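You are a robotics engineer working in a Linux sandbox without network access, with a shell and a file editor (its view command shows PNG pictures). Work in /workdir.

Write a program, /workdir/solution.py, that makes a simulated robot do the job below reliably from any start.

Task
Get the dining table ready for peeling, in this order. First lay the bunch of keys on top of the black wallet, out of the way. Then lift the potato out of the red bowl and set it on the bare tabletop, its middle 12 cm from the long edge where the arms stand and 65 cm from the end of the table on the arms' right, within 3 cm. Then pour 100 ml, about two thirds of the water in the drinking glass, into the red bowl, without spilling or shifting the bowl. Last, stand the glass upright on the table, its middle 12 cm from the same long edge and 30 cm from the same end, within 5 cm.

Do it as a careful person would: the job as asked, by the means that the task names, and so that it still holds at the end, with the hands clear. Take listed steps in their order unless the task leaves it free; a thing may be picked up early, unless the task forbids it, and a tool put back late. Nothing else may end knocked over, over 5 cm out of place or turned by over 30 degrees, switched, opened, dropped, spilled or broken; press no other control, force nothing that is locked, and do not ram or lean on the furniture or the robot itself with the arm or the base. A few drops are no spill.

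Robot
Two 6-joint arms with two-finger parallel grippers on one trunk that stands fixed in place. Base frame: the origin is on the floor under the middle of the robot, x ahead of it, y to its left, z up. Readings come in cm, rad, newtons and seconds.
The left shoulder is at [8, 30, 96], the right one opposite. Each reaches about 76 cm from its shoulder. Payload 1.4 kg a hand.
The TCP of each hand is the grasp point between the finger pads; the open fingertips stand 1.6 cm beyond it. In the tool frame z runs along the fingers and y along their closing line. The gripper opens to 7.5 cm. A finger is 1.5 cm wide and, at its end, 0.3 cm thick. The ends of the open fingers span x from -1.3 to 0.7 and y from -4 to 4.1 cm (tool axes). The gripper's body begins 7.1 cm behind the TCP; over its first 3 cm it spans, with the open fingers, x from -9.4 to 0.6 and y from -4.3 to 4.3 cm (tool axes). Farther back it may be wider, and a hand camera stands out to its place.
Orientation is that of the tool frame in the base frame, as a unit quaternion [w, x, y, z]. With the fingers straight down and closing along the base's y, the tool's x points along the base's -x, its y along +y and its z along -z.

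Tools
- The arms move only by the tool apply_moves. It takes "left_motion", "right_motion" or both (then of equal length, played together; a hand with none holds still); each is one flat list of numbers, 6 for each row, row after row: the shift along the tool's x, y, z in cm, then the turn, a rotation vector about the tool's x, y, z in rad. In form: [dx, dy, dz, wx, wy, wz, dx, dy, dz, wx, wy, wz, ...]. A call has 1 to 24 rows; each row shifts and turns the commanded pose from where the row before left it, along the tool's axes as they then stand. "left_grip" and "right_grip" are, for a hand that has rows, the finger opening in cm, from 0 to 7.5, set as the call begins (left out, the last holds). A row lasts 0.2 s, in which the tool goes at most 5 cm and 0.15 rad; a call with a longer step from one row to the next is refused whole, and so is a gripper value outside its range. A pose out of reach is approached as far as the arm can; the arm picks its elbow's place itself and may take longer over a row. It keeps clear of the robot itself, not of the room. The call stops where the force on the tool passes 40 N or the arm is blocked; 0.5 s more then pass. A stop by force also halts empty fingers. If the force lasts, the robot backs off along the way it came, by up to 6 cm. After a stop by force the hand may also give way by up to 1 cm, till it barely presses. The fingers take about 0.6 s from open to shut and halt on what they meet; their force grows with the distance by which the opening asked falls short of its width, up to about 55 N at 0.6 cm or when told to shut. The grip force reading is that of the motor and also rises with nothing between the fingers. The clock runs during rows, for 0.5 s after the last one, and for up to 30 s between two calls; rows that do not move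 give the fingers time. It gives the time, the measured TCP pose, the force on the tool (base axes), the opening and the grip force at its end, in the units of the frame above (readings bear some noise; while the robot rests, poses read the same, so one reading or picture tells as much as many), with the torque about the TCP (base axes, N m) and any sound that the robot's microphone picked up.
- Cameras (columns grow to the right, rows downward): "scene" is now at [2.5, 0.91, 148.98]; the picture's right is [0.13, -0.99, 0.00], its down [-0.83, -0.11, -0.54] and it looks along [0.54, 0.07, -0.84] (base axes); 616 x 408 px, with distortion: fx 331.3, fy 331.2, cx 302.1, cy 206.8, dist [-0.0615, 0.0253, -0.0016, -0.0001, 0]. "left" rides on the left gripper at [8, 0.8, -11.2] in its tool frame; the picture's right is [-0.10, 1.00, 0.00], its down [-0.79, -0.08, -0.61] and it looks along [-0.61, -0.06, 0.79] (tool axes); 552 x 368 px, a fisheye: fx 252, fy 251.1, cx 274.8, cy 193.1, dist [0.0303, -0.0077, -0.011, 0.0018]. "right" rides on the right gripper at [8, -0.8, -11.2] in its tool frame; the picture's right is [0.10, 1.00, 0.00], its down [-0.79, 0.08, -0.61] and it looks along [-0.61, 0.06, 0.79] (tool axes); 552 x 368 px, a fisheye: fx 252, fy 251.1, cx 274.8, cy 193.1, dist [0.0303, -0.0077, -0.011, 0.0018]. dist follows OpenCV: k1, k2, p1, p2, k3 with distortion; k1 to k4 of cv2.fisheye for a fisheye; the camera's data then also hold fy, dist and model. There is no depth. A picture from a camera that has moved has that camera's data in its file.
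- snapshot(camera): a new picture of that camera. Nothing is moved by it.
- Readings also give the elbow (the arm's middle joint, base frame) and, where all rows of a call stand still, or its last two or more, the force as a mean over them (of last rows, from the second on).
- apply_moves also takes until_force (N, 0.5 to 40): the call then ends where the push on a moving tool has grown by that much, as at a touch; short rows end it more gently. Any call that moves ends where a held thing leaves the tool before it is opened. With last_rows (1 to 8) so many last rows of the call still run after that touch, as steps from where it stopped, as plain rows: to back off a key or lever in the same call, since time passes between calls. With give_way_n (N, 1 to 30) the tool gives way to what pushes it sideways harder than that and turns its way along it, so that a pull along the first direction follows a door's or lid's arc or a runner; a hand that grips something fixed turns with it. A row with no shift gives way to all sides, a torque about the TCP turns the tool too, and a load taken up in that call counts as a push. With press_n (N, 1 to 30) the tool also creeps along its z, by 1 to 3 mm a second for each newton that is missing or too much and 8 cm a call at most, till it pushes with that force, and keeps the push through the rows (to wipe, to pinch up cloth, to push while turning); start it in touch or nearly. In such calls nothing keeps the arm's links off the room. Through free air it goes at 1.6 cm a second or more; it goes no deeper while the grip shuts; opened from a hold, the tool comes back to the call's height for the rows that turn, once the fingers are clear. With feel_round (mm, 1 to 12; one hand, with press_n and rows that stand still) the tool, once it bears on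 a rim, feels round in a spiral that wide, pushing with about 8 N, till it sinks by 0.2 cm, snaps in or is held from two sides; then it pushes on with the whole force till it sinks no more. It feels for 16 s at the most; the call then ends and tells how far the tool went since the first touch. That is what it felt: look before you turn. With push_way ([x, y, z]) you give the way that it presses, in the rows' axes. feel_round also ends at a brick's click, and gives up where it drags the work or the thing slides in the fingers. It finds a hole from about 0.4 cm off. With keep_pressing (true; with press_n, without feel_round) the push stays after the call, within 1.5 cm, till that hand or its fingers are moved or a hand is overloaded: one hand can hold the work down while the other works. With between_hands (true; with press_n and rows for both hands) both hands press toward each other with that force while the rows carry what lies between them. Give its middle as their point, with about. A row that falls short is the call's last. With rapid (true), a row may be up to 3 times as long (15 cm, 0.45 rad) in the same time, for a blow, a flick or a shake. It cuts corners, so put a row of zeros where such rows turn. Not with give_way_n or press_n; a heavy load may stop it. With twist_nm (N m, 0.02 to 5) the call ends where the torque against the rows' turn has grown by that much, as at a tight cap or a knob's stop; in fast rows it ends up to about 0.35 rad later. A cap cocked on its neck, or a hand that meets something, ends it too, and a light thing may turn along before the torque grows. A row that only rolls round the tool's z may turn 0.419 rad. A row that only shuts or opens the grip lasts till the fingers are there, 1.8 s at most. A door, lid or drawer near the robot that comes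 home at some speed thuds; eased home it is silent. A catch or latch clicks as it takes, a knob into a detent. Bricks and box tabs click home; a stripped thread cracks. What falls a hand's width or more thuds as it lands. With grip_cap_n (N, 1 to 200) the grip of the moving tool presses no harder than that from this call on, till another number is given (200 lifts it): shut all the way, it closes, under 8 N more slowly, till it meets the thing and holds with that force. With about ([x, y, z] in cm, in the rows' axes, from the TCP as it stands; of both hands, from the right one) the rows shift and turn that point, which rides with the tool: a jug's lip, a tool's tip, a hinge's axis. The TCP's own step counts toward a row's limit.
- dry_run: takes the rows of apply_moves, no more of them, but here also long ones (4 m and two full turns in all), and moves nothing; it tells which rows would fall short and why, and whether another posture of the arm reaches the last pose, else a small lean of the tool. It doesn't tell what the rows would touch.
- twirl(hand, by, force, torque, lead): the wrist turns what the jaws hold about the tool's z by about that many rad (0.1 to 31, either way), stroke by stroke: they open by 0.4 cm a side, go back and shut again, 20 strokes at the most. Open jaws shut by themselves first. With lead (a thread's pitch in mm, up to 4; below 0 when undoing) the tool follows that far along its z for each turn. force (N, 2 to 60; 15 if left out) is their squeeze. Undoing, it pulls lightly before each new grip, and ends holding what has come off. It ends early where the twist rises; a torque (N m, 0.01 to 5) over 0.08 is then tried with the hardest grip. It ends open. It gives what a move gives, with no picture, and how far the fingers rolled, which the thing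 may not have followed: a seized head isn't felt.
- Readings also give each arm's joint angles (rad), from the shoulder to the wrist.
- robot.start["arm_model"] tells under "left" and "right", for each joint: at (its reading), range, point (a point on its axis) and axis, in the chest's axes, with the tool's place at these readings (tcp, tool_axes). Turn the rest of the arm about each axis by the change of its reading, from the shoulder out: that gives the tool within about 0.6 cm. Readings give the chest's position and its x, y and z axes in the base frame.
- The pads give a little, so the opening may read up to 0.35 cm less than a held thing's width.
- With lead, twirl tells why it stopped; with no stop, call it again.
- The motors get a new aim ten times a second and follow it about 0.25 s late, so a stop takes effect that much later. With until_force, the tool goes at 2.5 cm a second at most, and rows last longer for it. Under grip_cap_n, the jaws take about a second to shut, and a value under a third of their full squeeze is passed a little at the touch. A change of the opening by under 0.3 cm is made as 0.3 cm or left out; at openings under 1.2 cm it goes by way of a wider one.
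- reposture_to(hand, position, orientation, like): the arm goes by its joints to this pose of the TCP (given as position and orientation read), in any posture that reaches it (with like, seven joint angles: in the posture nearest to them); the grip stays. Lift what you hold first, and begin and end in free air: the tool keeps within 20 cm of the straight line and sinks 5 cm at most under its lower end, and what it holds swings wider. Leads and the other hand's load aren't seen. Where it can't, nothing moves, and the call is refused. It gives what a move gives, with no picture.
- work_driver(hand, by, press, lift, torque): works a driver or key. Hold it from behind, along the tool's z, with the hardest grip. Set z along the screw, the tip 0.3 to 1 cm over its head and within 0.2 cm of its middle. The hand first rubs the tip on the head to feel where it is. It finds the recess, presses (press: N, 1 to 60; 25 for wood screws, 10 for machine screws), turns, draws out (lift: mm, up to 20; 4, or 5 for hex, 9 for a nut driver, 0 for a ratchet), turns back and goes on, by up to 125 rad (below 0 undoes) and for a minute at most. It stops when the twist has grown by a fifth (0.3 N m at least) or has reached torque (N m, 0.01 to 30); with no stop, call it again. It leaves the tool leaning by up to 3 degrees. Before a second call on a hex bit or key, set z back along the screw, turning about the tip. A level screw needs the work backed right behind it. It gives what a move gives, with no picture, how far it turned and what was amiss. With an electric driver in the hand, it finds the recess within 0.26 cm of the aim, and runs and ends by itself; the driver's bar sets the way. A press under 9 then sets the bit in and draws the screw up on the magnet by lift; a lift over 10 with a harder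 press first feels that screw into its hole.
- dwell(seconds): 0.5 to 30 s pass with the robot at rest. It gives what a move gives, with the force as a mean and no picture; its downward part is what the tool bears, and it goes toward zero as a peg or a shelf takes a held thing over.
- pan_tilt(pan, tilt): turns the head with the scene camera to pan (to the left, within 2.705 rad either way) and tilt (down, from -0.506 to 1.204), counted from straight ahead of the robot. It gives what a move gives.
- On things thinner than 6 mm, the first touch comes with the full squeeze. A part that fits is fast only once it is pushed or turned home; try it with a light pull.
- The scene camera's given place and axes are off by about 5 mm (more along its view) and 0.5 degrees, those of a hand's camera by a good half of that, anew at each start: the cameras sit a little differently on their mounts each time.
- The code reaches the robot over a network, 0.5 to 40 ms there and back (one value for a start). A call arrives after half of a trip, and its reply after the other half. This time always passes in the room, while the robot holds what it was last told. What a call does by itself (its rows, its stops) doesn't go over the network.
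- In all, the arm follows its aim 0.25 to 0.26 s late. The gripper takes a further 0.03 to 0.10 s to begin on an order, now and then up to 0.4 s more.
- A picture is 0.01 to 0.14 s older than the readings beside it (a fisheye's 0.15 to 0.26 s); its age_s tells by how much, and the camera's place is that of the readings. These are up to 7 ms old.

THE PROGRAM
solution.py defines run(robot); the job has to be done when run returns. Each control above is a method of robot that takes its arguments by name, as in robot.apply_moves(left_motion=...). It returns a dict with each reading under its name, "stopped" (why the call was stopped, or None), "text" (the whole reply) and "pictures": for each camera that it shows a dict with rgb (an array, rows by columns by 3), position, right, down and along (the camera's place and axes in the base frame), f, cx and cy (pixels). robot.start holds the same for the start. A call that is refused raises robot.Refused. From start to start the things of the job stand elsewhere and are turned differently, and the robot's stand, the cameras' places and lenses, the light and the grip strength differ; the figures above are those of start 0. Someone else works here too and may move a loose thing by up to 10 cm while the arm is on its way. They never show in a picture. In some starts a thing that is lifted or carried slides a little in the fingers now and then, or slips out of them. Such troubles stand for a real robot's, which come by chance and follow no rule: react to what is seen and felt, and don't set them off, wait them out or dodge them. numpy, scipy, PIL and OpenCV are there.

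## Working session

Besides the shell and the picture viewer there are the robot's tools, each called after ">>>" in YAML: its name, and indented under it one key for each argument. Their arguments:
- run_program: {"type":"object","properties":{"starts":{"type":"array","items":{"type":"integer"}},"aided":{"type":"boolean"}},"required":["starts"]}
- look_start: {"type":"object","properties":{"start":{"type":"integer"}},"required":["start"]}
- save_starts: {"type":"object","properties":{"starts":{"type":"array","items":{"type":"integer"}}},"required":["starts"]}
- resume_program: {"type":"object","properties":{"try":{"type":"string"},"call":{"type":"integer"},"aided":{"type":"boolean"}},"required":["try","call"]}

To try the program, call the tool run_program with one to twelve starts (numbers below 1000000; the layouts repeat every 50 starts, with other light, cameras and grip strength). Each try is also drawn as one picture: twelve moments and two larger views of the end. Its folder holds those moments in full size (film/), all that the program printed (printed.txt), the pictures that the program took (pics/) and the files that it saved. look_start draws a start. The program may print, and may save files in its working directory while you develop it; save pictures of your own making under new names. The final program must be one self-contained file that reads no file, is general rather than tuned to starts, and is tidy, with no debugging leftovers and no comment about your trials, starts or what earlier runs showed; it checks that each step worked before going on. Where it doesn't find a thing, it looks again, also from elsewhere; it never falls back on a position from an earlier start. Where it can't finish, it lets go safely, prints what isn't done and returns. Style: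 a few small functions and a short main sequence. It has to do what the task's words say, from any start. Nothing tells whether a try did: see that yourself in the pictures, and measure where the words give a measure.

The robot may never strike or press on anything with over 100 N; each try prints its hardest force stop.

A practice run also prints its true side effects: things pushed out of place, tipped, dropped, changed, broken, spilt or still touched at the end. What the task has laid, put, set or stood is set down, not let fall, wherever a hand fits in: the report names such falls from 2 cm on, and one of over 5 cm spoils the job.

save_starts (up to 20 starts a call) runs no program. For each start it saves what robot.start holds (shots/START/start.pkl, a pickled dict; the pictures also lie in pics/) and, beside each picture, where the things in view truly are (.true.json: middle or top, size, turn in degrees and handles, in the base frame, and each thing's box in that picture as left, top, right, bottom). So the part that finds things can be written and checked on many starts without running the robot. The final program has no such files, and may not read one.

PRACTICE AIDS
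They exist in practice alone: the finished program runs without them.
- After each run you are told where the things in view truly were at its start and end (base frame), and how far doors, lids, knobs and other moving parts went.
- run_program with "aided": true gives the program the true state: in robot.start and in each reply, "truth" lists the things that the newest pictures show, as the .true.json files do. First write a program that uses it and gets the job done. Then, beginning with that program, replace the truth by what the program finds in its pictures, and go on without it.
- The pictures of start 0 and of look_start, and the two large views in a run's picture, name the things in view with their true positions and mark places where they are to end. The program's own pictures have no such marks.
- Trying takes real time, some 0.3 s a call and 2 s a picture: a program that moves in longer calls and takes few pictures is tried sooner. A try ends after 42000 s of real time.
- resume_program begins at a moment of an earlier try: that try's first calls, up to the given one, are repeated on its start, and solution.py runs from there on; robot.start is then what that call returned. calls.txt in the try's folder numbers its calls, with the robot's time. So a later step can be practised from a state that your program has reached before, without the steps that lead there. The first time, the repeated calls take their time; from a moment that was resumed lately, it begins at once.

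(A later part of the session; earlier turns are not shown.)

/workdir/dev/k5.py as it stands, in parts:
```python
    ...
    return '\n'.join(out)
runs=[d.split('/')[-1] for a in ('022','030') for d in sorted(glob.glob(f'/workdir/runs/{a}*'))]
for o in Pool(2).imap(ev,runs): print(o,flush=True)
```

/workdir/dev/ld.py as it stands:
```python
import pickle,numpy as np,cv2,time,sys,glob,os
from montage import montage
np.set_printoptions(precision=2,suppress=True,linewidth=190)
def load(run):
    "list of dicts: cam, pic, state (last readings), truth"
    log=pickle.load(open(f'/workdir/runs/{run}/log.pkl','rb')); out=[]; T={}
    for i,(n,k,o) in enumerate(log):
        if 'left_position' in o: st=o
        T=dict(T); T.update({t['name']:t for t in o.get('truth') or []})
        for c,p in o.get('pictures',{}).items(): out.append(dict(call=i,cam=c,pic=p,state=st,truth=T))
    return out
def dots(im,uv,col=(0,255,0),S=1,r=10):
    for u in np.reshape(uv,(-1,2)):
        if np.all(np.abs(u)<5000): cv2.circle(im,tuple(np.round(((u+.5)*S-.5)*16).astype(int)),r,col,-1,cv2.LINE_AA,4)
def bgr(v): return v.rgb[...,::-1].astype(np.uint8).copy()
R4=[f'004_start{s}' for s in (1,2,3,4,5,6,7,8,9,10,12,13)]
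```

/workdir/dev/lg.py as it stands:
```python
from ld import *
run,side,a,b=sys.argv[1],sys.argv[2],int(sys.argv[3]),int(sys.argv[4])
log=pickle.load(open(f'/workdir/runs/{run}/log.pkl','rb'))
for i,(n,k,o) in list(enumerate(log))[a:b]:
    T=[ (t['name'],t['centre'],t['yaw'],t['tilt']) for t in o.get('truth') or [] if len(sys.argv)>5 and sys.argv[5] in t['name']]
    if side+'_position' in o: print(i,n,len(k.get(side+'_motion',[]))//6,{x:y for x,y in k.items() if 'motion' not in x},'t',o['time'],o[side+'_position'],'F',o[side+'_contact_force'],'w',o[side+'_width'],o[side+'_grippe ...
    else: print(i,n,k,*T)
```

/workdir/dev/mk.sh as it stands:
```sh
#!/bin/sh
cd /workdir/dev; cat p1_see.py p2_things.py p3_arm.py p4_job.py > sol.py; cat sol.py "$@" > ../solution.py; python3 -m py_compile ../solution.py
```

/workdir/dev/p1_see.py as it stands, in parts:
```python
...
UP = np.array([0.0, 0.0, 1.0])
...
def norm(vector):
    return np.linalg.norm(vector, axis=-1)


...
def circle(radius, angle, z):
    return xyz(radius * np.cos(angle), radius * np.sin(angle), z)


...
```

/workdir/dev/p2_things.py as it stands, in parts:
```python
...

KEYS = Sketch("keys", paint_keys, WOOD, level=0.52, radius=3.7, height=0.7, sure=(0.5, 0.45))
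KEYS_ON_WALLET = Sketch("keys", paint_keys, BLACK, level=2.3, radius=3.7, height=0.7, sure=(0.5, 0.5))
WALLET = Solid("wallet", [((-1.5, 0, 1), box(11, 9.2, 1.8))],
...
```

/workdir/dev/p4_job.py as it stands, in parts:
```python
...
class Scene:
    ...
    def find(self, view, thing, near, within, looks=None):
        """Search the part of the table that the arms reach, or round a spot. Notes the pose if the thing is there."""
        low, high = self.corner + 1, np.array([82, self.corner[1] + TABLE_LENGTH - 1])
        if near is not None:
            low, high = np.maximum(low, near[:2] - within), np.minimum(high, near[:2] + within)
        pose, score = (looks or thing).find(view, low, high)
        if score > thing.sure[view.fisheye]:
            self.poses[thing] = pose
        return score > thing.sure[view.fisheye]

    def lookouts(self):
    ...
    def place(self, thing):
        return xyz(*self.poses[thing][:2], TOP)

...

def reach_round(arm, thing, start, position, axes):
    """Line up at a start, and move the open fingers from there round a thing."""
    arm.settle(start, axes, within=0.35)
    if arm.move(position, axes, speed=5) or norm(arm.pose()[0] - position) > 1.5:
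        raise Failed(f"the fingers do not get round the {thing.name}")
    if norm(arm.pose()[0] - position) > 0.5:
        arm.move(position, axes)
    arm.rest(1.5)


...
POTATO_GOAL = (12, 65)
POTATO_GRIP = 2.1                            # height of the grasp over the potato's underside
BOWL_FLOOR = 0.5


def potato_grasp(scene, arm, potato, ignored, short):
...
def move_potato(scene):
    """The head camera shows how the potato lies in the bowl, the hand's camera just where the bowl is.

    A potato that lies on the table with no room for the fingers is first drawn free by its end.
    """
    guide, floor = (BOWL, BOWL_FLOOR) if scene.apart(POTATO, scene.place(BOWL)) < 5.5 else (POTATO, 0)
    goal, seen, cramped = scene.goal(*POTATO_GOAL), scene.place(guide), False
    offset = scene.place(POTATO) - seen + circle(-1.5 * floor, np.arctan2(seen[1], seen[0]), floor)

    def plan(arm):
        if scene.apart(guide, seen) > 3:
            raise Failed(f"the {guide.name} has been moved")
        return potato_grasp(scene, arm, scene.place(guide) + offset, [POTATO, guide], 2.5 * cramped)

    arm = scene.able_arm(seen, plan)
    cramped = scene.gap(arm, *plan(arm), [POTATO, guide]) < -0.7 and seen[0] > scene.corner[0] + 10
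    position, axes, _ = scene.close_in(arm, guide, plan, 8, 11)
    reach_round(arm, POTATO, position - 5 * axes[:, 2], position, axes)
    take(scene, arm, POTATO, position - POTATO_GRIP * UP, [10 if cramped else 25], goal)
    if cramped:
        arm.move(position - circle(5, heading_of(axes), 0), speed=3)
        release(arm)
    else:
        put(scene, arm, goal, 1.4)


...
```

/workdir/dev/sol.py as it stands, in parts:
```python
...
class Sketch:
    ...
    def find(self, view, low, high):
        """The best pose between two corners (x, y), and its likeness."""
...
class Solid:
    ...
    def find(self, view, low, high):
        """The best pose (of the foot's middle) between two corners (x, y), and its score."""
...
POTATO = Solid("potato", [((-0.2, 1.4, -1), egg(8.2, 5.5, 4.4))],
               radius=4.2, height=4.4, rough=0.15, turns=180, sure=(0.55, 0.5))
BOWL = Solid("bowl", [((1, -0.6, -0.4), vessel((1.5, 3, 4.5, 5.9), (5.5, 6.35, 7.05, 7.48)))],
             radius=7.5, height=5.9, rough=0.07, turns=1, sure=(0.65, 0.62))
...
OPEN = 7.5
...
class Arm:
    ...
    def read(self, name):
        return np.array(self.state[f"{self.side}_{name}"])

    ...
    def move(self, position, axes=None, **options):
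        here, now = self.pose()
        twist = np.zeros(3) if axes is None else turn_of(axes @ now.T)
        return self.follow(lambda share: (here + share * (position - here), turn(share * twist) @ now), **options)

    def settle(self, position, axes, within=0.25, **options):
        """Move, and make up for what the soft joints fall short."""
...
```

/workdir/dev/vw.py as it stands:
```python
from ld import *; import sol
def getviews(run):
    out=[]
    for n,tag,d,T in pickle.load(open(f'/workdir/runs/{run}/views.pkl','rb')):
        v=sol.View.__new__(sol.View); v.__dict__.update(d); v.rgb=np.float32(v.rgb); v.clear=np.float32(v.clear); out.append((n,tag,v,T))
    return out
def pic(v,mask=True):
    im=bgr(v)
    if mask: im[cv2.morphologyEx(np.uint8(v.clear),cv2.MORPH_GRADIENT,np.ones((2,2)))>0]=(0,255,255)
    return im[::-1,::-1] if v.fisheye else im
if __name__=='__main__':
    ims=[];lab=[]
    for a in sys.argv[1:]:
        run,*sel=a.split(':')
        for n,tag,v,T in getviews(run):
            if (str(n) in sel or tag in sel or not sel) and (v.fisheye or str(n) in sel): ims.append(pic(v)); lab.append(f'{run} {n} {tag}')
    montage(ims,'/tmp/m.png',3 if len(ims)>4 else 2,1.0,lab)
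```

```bash
cd /workdir/runs; for d in 022_* 030_*; do echo "== $d"; grep -E "potato|Trouble" $d/printed.txt | cut -c1-170; done; cd ../dev; python3 lg.py 030_start15 right 75 100 potato | cut -c1-230
```

```text
== 022_start10
67 took potato right tcp-truth [0.46 0.77 0.76] then [-0.19 -0.13 -0.51] w 5.54 pitch 43 delta 185
== 022_start11
19   head potato q 0.86 [ 1.48 -0.34  0.03 -1.16] at [ 62.48 -13.34]
52   head potato q 0.85 [ 1.45 -0.31  0.04 -1.76] at [ 62.45 -13.31]
66 took potato right tcp-truth [0.13 0.64 0.87] then [-0.31 -0.11 -0.52] w 5.57 pitch 43 delta 181
== 022_start12
67 took potato right tcp-truth [0.97 0.28 0.82] then [-0.31  0.05 -0.59] w 5.58 pitch 42 delta 180
== 022_start13
67 took potato right tcp-truth [0.75 0.49 0.72] then [-0.25 -0.   -0.49] w 5.56 pitch 43 delta 185
== 022_start14
67 took potato right tcp-truth [0.71 0.8  0.82] then [-0.39 -0.3  -0.65] w 5.58 pitch 42 delta 180
== 022_start7
106 took potato right tcp-truth [0.4  0.45 0.68] then [-0.23 -0.05 -0.64] w 5.57 pitch 43 delta 181
== 022_start8
19   head potato q 0.85 [ 1.31  0.3   0.02 -0.36] at [ 67.31 -22.7 ]
52   head potato q 0.84 [ 1.28  0.36  0.01 -1.87] at [ 67.28 -22.64]
66 took potato right tcp-truth [ 0.76 -0.06  0.58] then [-0.28  0.17 -0.57] w 5.58 pitch 43 delta 182
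== 022_start9
60 took potato right tcp-truth [0.36 0.71 0.92] then [-0.34 -0.12 -0.64] w 5.59 pitch 43 delta 183
== 030_start12
69 took potato right tcp-truth [1.13 0.12 0.77] then [-0.38  0.01 -0.38] w 5.58 pitch 42 delta 179
== 030_start15
Trouble: the hand does not hold the keys
73   head potato q 0.81 [1.18 0.3  0.07 3.61] at [ 62.18 -12.7 ]
Trouble: the fingers do not get round the potato
104 took potato right tcp-truth [0.47 0.33 0.87] then [-0.19  0.03 -0.35] w 5.59 pitch 43 delta 180
== 030_start16
19   head potato q 0.87 [ 1.26  0.6   0.06 -2.9 ] at [ 62.26 -17.4 ]
64   head potato q 0.87 [ 1.28  0.58  0.05 -2.28] at [ 62.28 -17.42]
80 took potato right tcp-truth [0.19 0.67 0.76] then [-0.28  0.   -0.38] w 5.57 pitch 43 delta 182
== 030_start17
68 took potato right tcp-truth [0.57 0.7  0.75] then [-0.35 -0.09 -0.39] w 5.58 pitch 42 delta 182
== 030_start18
68 took potato right tcp-truth [0.85 0.2  0.34] then [-0.51 -0.04 -0.64] w 5.58 pitch 43 delta 179
== 030_start19
19   head potato q 0.88 [ 1.48  0.66  0.04 -2.  ] at [ 62.48 -12.34]
52   head potato q 0.88 [ 1.48  0.66  0.04 -1.35] at [ 62.48 -12.34]
67 took potato right tcp-truth [0.2  0.55 0.65] then [-0.31 -0.03 -0.57] w 5.58 pitch 43 delta 182
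83   head potato q 0.81 [ 0.61  1.15  0.04 -5.1 ] at [60.11  7.05]
133   head potato q 0.81 [ 0.6   1.13  0.04 -5.59] at [60.1   7.03]
75 dwell 0 {'seconds': 0.5} t 143.3 [35.73, -25.87, 102.92] F [2.2, -0.8, 1.8] w 7.5 0.1  ('potato', [61.0, -13.0, 81.7], 180.0, 0)
76 snapshot {'camera': 'right'} ('potato', [61.0, -13.0, 81.7], 180.0, 0)
77 apply_moves 8 {} t 145.8 [37.93, -20.04, 102.26] F [-4.3, -1.5, -3.8] w 7.5 0.1  ('potato', [61.0, -13.0, 81.7], 180.0, 0)
78 dwell 0 {'seconds': 0.5} t 146.9 [37.91, -20.06, 102.26] F [-1.6, -0.7, -3.5] w 7.5 0.1  ('potato', [61.0, -13.0, 81.7], 180.0, 0)
79 snapshot {'camera': 'right'} ('potato', [61.0, -13.0, 81.7], 180.0, 0)
80 apply_moves 8 {} t 149.5 [53.44, -13.47, 97.17] F [-3.8, -2.0, -1.7] w 7.5 0.0  ('potato', [61.0, -13.0, 81.7], 180.0, 0)
81 apply_moves 3 {} t 150.6 [53.52, -13.12, 92.55] F [0.4, -0.2, 2.5] w 7.5 0.0  ('potato', [61.0, -13.0, 81.7], 180.0, 0)
82 dwell 0 {'seconds': 0.5} t 151.6 [53.53, -13.13, 92.53] F [-0.4, -0.6, 2.0] w 7.5 0.1  ('potato', [61.0, -13.0, 81.7], 180.0, 0)
83 snapshot {'camera': 'right'} ('potato', [61.0, -13.0, 81.7], 180.0, 0)
84 apply_moves 4 {} t 153.1 [57.02, -12.99, 84.92] F [-9.2, -3.1, 1.9] w 7.5 0.1  ('potato', [61.0, -13.0, 81.7], 180.0, 0)
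85 apply_moves 6 {} t 154.8 [61.5, -12.69, 82.47] F [-5.9, -1.9, 2.7] w 7.48 0.1  ('potato', [60.9, -13.0, 81.7], 179.0, 0)
86 apply_moves 5 {'right_grip': 7.5} t 156.4 [61.5, -12.69, 82.47] F [-4.8, -2.1, 3.1] w 7.48 0.2  ('potato', [60.9, -13.0, 81.7], 179.0, 0)
87 apply_moves 7 {} t 158.3 [57.82, -12.77, 86.51] F [5.5, 0.9, -1.6] w 7.5 0.1  ('potato', [60.9, -12.9, 81.7], 179.0, 0)
88 apply_moves 2 {'right_grip': 7.5} t 159.2 [57.82, -12.77, 86.5] F [4.8, 0.6, -1.6] w 7.5 0.1  ('potato', [60.9, -12.9, 81.7], 179.0, 0)
89 apply_moves 5 {} t 160.8 [57.7, -12.78, 96.52] F [0.1, -0.9, -3.5] w 7.5 0.0  ('potato', [60.9, -12.9, 81.7], 179.0, 0)
90 apply_moves 18 {} t 164.9 [49.23, -50.4, 102.09] F [7.8, -2.3, 2.7] w 7.5 0.0  ('potato', [60.9, -12.9, 81.7], 179.0, 0)
91 apply_moves 18 {} t 169.0 [20.53, -67.53, 105.74] F [2.0, -2.5, 0.4] w 7.5 0.0  ('potato', [60.9, -12.9, 81.7], 179.0, 0)
92 pan_tilt 0 {'pan': 0.0, 'tilt': 0.85} t 170.0 [20.53, -67.53, 105.74] F [1.9, -2.7, 1.7] w 7.5 0.1  ('potato', [60.9, -12.9, 81.7], 179.0, 0)
93 dwell 0 {'seconds': 0.5} t 171.1 [20.52, -67.53, 105.74] F [2.4, -2.7, 1.2] w 7.5 0.1  ('potato', [60.9, -12.9, 81.7], 179.0, 0)
94 snapshot {'camera': 'scene'} ('potato', [60.9, -12.9, 81.7], 179.0, 0)
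95 apply_moves 17 {} t 176.1 [47.45, -48.83, 101.32] F [-3.2, 0.5, -0.7] w 7.5 0.1  ('potato', [60.9, -12.9, 81.7], 179.0, 0)
96 apply_moves 17 {} t 180.1 [53.19, -12.56, 96.5] F [-3.6, -1.7, 0.3] w 7.5 0.2  ('potato', [60.9, -12.9, 81.7], 179.0, 0)
97 apply_moves 2 {} t 181.0 [53.57, -12.53, 92.64] F [4.1, 2.0, 1.6] w 7.5 0.0  ('potato', [60.9, -12.9, 81.7], 179.0, 0)
98 dwell 0 {'seconds': 0.5} t 182.0 [53.53, -12.5, 92.59] F [0.8, -0.1, 1.4] w 7.5 0.1  ('potato', [60.9, -12.9, 81.7], 179.0, 0)
99 snapshot {'camera': 'right'} ('potato', [60.9, -12.9, 81.7], 179.0, 0)
```

```bash
cd /workdir/runs; for d in 022_* 030_*; do echo "== $d"; grep -E "hand bowl|took potato" $d/printed.txt | head -3| cut -c1-170; python3 - <<EOF
import pickle
log=pickle.load(open('$d/log.pkl','rb')); T={t['name']:t for t in log[0][2]['truth']}
for n,k,o in log[:22]: T.update({t['name']:t for t in o.get('truth') or []})
print([(k,t['centre'],t['yaw']) for k,t in T.items() if 'bowl' in k or 'potato' in k])
EOF
done
```

```text
== 022_start10
63   hand bowl q 0.87 [ 0.33  0.1  -0.3  -3.76] at [ 61.33 -12.9 ]
67 took potato right tcp-truth [0.46 0.77 0.76] then [-0.19 -0.13 -0.51] w 5.54 pitch 43 delta 185
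106   hand bowl q 0.87 [ 0.57  0.71 -0.13 -7.78] at [ 61.57 -12.29]
[('potato', [61.0, -13.0, 81.7], 180.0), ('bowl', [61.0, -13.0, 82.0], -180.0)]
== 022_start11
62   hand bowl q 0.84 [-0.26  0.08  0.18 -8.81] at [ 60.74 -12.92]
66 took potato right tcp-truth [0.13 0.64 0.87] then [-0.31 -0.11 -0.52] w 5.57 pitch 43 delta 181
101   hand bowl q 0.88 [ 0.22  0.58  0.03 -0.  ] at [ 61.12 -12.32]
[('potato', [61.0, -13.0, 81.7], 180.0), ('bowl', [61.0, -13.0, 82.0], -180.0)]
== 022_start12
63   hand bowl q 0.81 [ 0.18  0.21 -0.1  -2.63] at [ 66.18 -17.79]
67 took potato right tcp-truth [0.97 0.28 0.82] then [-0.31  0.05 -0.59] w 5.58 pitch 42 delta 180
110   hand bowl q 0.52 [ 6.76  4.08 -0.23 -2.68] at [ 72.76 -13.92]
[('potato', [66.0, -18.0, 81.7], 180.0), ('bowl', [66.0, -18.0, 82.0], -180.0)]
== 022_start13
63   hand bowl q 0.85 [ 0.55  0.01 -0.22  7.57] at [ 61.55 -17.99]
67 took potato right tcp-truth [0.75 0.49 0.72] then [-0.25 -0.   -0.49] w 5.56 pitch 43 delta 185
102   hand bowl q 0.90 [  0.49   0.4   -0.16 -11.28] at [ 61.49 -17.6 ]
[('potato', [61.0, -18.0, 81.7], 180.0), ('bowl', [61.0, -18.0, 82.0], -180.0)]
== 022_start14
63   hand bowl q 0.83 [0.01 0.29 0.1  3.47] at [ 61.01 -17.71]
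67 took potato right tcp-truth [0.71 0.8  0.82] then [-0.39 -0.3  -0.65] w 5.58 pitch 42 delta 180
103   hand bowl q 0.90 [ 0.22  0.39  0.15 10.05] at [ 61.22 -17.61]
[('potato', [61.0, -18.0, 81.7], 180.0), ('bowl', [61.0, -18.0, 82.0], -180.0)]
== 022_start7
102   hand bowl q 0.84 [0.07 0.09 0.05 1.79] at [ 61.07 -17.91]
106 took potato right tcp-truth [0.4  0.45 0.68] then [-0.23 -0.05 -0.64] w 5.57 pitch 43 delta 181
143   hand bowl q 0.89 [ 0.23  0.55 -0.17  4.8 ] at [ 61.13 -17.55]
[('potato', [61.0, -18.0, 81.7], 180.0), ('bowl', [61.0, -18.0, 82.0], -180.0)]
== 022_start8
62   hand bowl q 0.86 [ 0.08 -0.2   0.01 -2.59] at [ 66.08 -23.2 ]
66 took potato right tcp-truth [ 0.76 -0.06  0.58] then [-0.28  0.17 -0.57] w 5.58 pitch 43 delta 182
101   hand bowl q 0.92 [ 0.33  0.43 -0.05  8.56] at [ 66.33 -22.57]
[('potato', [66.0, -23.0, 81.7], 180.0), ('bowl', [66.0, -23.0, 82.0], -180.0)]
== 022_start9
56   hand bowl q 0.84 [  0.04   0.14  -0.02 -13.32] at [ 61.04 -12.86]
60 took potato right tcp-truth [0.36 0.71 0.92] then [-0.34 -0.12 -0.64] w 5.59 pitch 43 delta 183
96   hand bowl q 0.86 [0.29 0.65 0.04 4.34] at [ 61.29 -12.35]
[('potato', [61.0, -13.0, 81.7], 180.0), ('bowl', [61.0, -13.0, 82.0], -180.0)]
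== 030_start12
64   hand bowl q 0.79 [ 0.16  0.16 -0.05  0.61] at [ 66.16 -17.84]
69 took potato right tcp-truth [1.13 0.12 0.77] then [-0.38  0.01 -0.38] w 5.58 pitch 42 delta 179
106   hand bowl q 0.84 [ 0.83  0.92 -0.08  1.42] at [ 66.73 -17.18]
[('potato', [66.0, -18.0, 81.7], 180.0), ('bowl', [66.0, -18.0, 82.0], -180.0)]
== 030_start15
83   hand bowl q 0.81 [-0.08  0.13  0.13 -0.43] at [ 60.92 -12.87]
99   hand bowl q 0.83 [ 0.26 -0.07 -0.17  5.37] at [ 61.16 -13.07]
104 took potato right tcp-truth [0.47 0.33 0.87] then [-0.19  0.03 -0.35] w 5.59 pitch 43 delta 180
[('potato', [61.0, -13.0, 81.7], 180.0), ('bowl', [61.0, -13.0, 82.0], -180.0)]
== 030_start16
74   hand bowl q 0.86 [-0.01  0.06 -0.12  4.06] at [ 60.99 -17.94]
80 took potato right tcp-truth [0.19 0.67 0.76] then [-0.28  0.   -0.38] w 5.57 pitch 43 delta 182
115   hand bowl q 0.89 [ 0.41  0.73 -0.22 -1.89] at [ 61.41 -17.27]
[('potato', [61.0, -18.0, 81.7], 180.0), ('bowl', [61.0, -18.0, 82.0], -180.0)]
== 030_start17
63   hand bowl q 0.82 [ 0.15  0.1  -0.03 -7.09] at [ 61.15 -17.9 ]
68 took potato right tcp-truth [0.57 0.7  0.75] then [-0.35 -0.09 -0.39] w 5.58 pitch 42 delta 182
104   hand bowl q 0.85 [0.33 0.72 0.09 4.7 ] at [ 61.33 -17.18]
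[('potato', [61.0, -18.0, 81.7], 180.0), ('bowl', [61.0, -18.0, 82.0], -180.0)]
== 030_start18
63   hand bowl q 0.82 [ 0.07  0.    0.04 -4.86] at [ 66.07 -23.  ]
68 took potato right tcp-truth [0.85 0.2  0.34] then [-0.51 -0.04 -0.64] w 5.58 pitch 43 delta 179
107   hand bowl q 0.89 [0.39 0.53 0.09 6.07] at [ 66.29 -22.47]
[('potato', [66.0, -23.0, 81.7], 180.0), ('bowl', [66.0, -23.0, 82.0], -180.0)]
== 030_start19
62   hand bowl q 0.84 [ 0.15 -0.08 -0.2  -2.31] at [ 61.15 -13.08]
67 took potato right tcp-truth [0.2  0.55 0.65] then [-0.31 -0.03 -0.57] w 5.58 pitch 43 delta 182
103   hand bowl q 0.87 [ 0.59  0.58 -0.33  7.61] at [ 61.59 -12.42]
[('potato', [61.0, -13.0, 81.7], 180.0), ('bowl', [61.0, -13.0, 82.0], -180.0)]
```

```bash
cd /workdir/dev; cat > k6.py <<'EOF'
from vw import *
from sol import *
import glob
from multiprocessing import Pool
cv2.setNumThreads(1)
np.set_printoptions(precision=2,suppress=True,linewidth=170)
def ev(run):
    out=[];V=getviews(run); H=[x for x in V if not x[2].fisheye]
    for n,tag,v,T in [H[0]]:
        w=np.array(T['bowl']['centre'][:2])
        b,q=BOWL.find(v,w-4,w+4); p,q2=POTATO.find(v,w-4,w+4)
        a=np.arctan2(w[1],w[0]); d=p[:2]-b[:2]
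        out.append(f"{run} {n} bowl {w} err {b[:2]-w} {b[2]-79:.2f} potato-bowl {d} along/aside {np.array([d@[np.cos(a),np.sin(a)],d@[-np.sin(a),np.cos(a)]])} yaw {np.degrees(p[3])%180:.0f}")
    return '\n'.join(out)
runs=[d.split('/')[-1] for a in ('022','030') for d in sorted(glob.glob(f'/workdir/runs/{a}*'))]
for o in Pool(2).imap(ev,runs): print(o,flush=True)
EOF
OMP_NUM_THREADS=1 timeout 570 python3 k6.py; for s in 17 19; do python3 lg.py 030_start$s right 62 70 potato | cut -c1-200; done
```

```text
022_start10 19 bowl [ 61. -13.] err [ 0.18 -0.23] 0.00 potato-bowl [0.42 0.26] along/aside [0.35 0.34] yaw 175
022_start11 19 bowl [ 61. -13.] err [ 1.04 -0.5 ] -0.02 potato-bowl [0.44 0.16] along/aside [0.4  0.25] yaw 179
022_start12 19 bowl [ 66. -18.] err [0.1  0.65] 0.12 potato-bowl [ 0.83 -0.19] along/aside [0.85 0.04] yaw 8
022_start13 19 bowl [ 61. -18.] err [-0.43 -0.28] 0.06 potato-bowl [0.55 0.1 ] along/aside [0.5  0.25] yaw 177
022_start14 19 bowl [ 61. -18.] err [-0.06 -0.01] 0.11 potato-bowl [0.86 0.06] along/aside [0.81 0.3 ] yaw 1
022_start7 19 bowl [ 61. -18.] err [0.63 0.1 ] 0.09 potato-bowl [0.5  0.08] along/aside [0.46 0.22] yaw 179
022_start8 19 bowl [ 66. -23.] err [0.28 0.39] 0.20 potato-bowl [ 1.02 -0.09] along/aside [1.   0.25] yaw 180
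022_start9 19 bowl [ 61. -13.] err [ 0.36 -0.49] -0.00 potato-bowl [0.38 0.24] along/aside [0.32 0.32] yaw 178
030_start12 19 bowl [ 66. -18.] err [-0.02  0.46] 0.20 potato-bowl [ 0.97 -0.14] along/aside [0.98 0.12] yaw 4
030_start15 19 bowl [ 61. -13.] err [0.83 0.15] -0.02 potato-bowl [0.15 0.15] along/aside [0.12 0.17] yaw 0
030_start16 19 bowl [ 61. -18.] err [0.84 0.34] -0.03 potato-bowl [0.42 0.26] along/aside [0.33 0.37] yaw 177
030_start17 19 bowl [ 61. -18.] err [0.03 0.38] 0.04 potato-bowl [0.43 0.17] along/aside [0.37 0.28] yaw 177
030_start18 19 bowl [ 66. -23.] err [0.06 0.19] 0.20 potato-bowl [ 1.09 -0.16] along/aside [1.08 0.2 ] yaw 1
030_start19 19 bowl [ 61. -13.] err [1.23 0.42] -0.06 potato-bowl [0.25 0.24] along/aside [0.2  0.28] yaw 178
62 dwell 0 {'seconds': 0.5} t 104.3 [52.97, -17.11, 92.03] F [0.3, -0.7, 0.2] w 7.51 0.1  ('potato', [61.0, -18.0, 81.7], 180.0, 0)
63 snapshot {'camera': 'right'} ('potato', [61.0, -18.0, 81.7], 180.0, 0)
64 apply_moves 4 {} t 105.9 [57.39, -17.87, 84.38] F [-5.2, 0.0, 1.2] w 7.51 0.1  ('potato', [61.0, -18.0, 81.7], 180.0, 0)
65 apply_moves 5 {} t 107.5 [61.66, -17.83, 81.91] F [-5.9, -1.7, 2.7] w 7.49 0.0  ('potato', [61.0, -18.0, 81.7], 180.0, 0)
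66 apply_moves 2 {} t 108.5 [61.76, -17.55, 81.79] F [-4.5, -1.3, 4.3] w 7.49 0.0  ('potato', [61.0, -18.0, 81.7], 180.0, 0)
67 dwell 0 {'seconds': 1.5} t 110.5 [61.77, -17.55, 81.8] F [-1.0, -1.6, 4.0] w 7.49 0.1  ('potato', [61.0, -18.0, 81.7], 180.0, 0)
68 apply_moves 5 {'grip_cap_n': 25, 'right_grip': 0.0} t 112.9 [61.34, -17.64, 81.34] F [-2.0, -0.5, 3.4] w 5.58 23.1  ('potato', [61.0, -17.6, 81.7], -180.0, 0)
69 apply_moves 8 {} t 115.1 [59.98, -17.76, 85.46] F [0.3, -0.4, -4.0] w 5.58 22.9  ('potato', [59.5, -17.7, 85.6], -180.0, 5)
62 snapshot {'camera': 'right'} ('potato', [61.0, -13.0, 81.7], 180.0, 0)
63 apply_moves 4 {} t 100.7 [56.77, -12.33, 85.82] F [-7.8, -2.8, 1.0] w 7.49 0.1  ('potato', [61.0, -13.0, 81.7], 180.0, 0)
64 apply_moves 5 {} t 102.2 [61.07, -12.22, 83.43] F [-0.7, 0.7, 2.3] w 7.49 0.0  ('potato', [61.0, -13.0, 81.7], 180.0, 0)
65 apply_moves 2 {} t 103.1 [61.0, -12.08, 83.2] F [-7.1, -3.4, 3.4] w 7.49 0.0  ('potato', [61.0, -13.0, 81.7], 180.0, 0)
66 dwell 0 {'seconds': 1.5} t 105.2 [61.01, -12.08, 83.22] F [-4.3, -2.9, 3.6] w 7.49 0.0  ('potato', [61.0, -13.0, 81.7], 180.0, 0)
67 apply_moves 5 {'grip_cap_n': 25, 'right_grip': 0.0} t 107.7 [60.78, -12.13, 82.72] F [-1.9, -1.4, 3.1] w 5.58 23.1  ('potato', [61.0, -13.0, 81.7], 180.0, 0)
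68 apply_moves 8 {} t 109.9 [59.73, -12.48, 86.94] F [4.9, 2.4, -4.9] w 5.58 23.2  ('potato', [59.8, -13.2, 85.7], 180.0, 5)
69 apply_moves 3 {} t 111.0 [60.65, -11.99, 89.85] F [7.6, 2.7, -1.1] w 5.58 22.5  ('potato', [60.8, -12.7, 88.6], 180.0, 0)
```

```bash
cd /workdir/dev; python3 - <<'EOF'
s=open('p2_things.py').read()
s=s.replace("level=0.52, radius=3.7, height=0.7, sure=(0.5, 0.45)","level=0.52, radius=3.7, height=0.7, sure=(0.62, 0.45)")
s=s.replace("level=2.3, radius=3.7, height=0.7, sure=(0.5, 0.5)","level=2.3, radius=3.7, height=0.7, sure=(0.42, 0.42)")
open('p2_things.py','w').write(s)
s=open('p4_job.py').read()
s=s.replace('''        pose, score = (looks or thing).find(view, low, high)
        if score > thing.sure[view.fisheye]:
            self.poses[thing] = pose
        return score > thing.sure[view.fisheye]
''','''        looks = looks or thing
        pose, score = looks.find(view, low, high)
        if score > looks.sure[view.fisheye]:
            self.poses[thing] = pose
        return score > looks.sure[view.fisheye]
''')
s=s.replace('''def reach_round(arm, thing, start, position, axes):
    """Line up at a start, and move the open fingers from there round a thing."""
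    arm.settle(start, axes, within=0.35)
    if arm.move(position, axes, speed=5) or norm(arm.pose()[0] - position) > 1.5:''','''def reach_round(arm, thing, start, position, axes, opening=OPEN):
    """Line up at a start, and move the open fingers from there round a thing."""
    arm.settle(start, axes, within=0.35, grip=opening)
    if arm.move(position, axes, speed=5) or norm(arm.pose()[0] - position) > 1.6:''')
s=s.replace("POTATO_GRIP = 2.1 ","POTATO_GRIP = 2.4 ")
s=s.replace('''    offset = scene.place(POTATO) - seen + circle(-1.5 * floor, np.arctan2(seen[1], seen[0]), floor)
''','''    offset = scene.place(POTATO) - seen
    offset = offset * (1 - HEAD_DOUBT / max(norm(offset), HEAD_DOUBT)) + floor * UP
''')
s=s.replace('''BOWL_FLOOR = 0.5
''','''BOWL_FLOOR = 0.5
HEAD_DOUBT = 1.1                             # a potato that seems this near the bowl's middle lies in the middle
''')
s=s.replace("reach_round(arm, POTATO, position - 5 * axes[:, 2], position, axes)","reach_round(arm, POTATO, position - 5 * axes[:, 2], position, axes, opening=7)")
open('p4_job.py','w').write(s)
EOF
./mk.sh dbg.py
```

```text
(no output)
```

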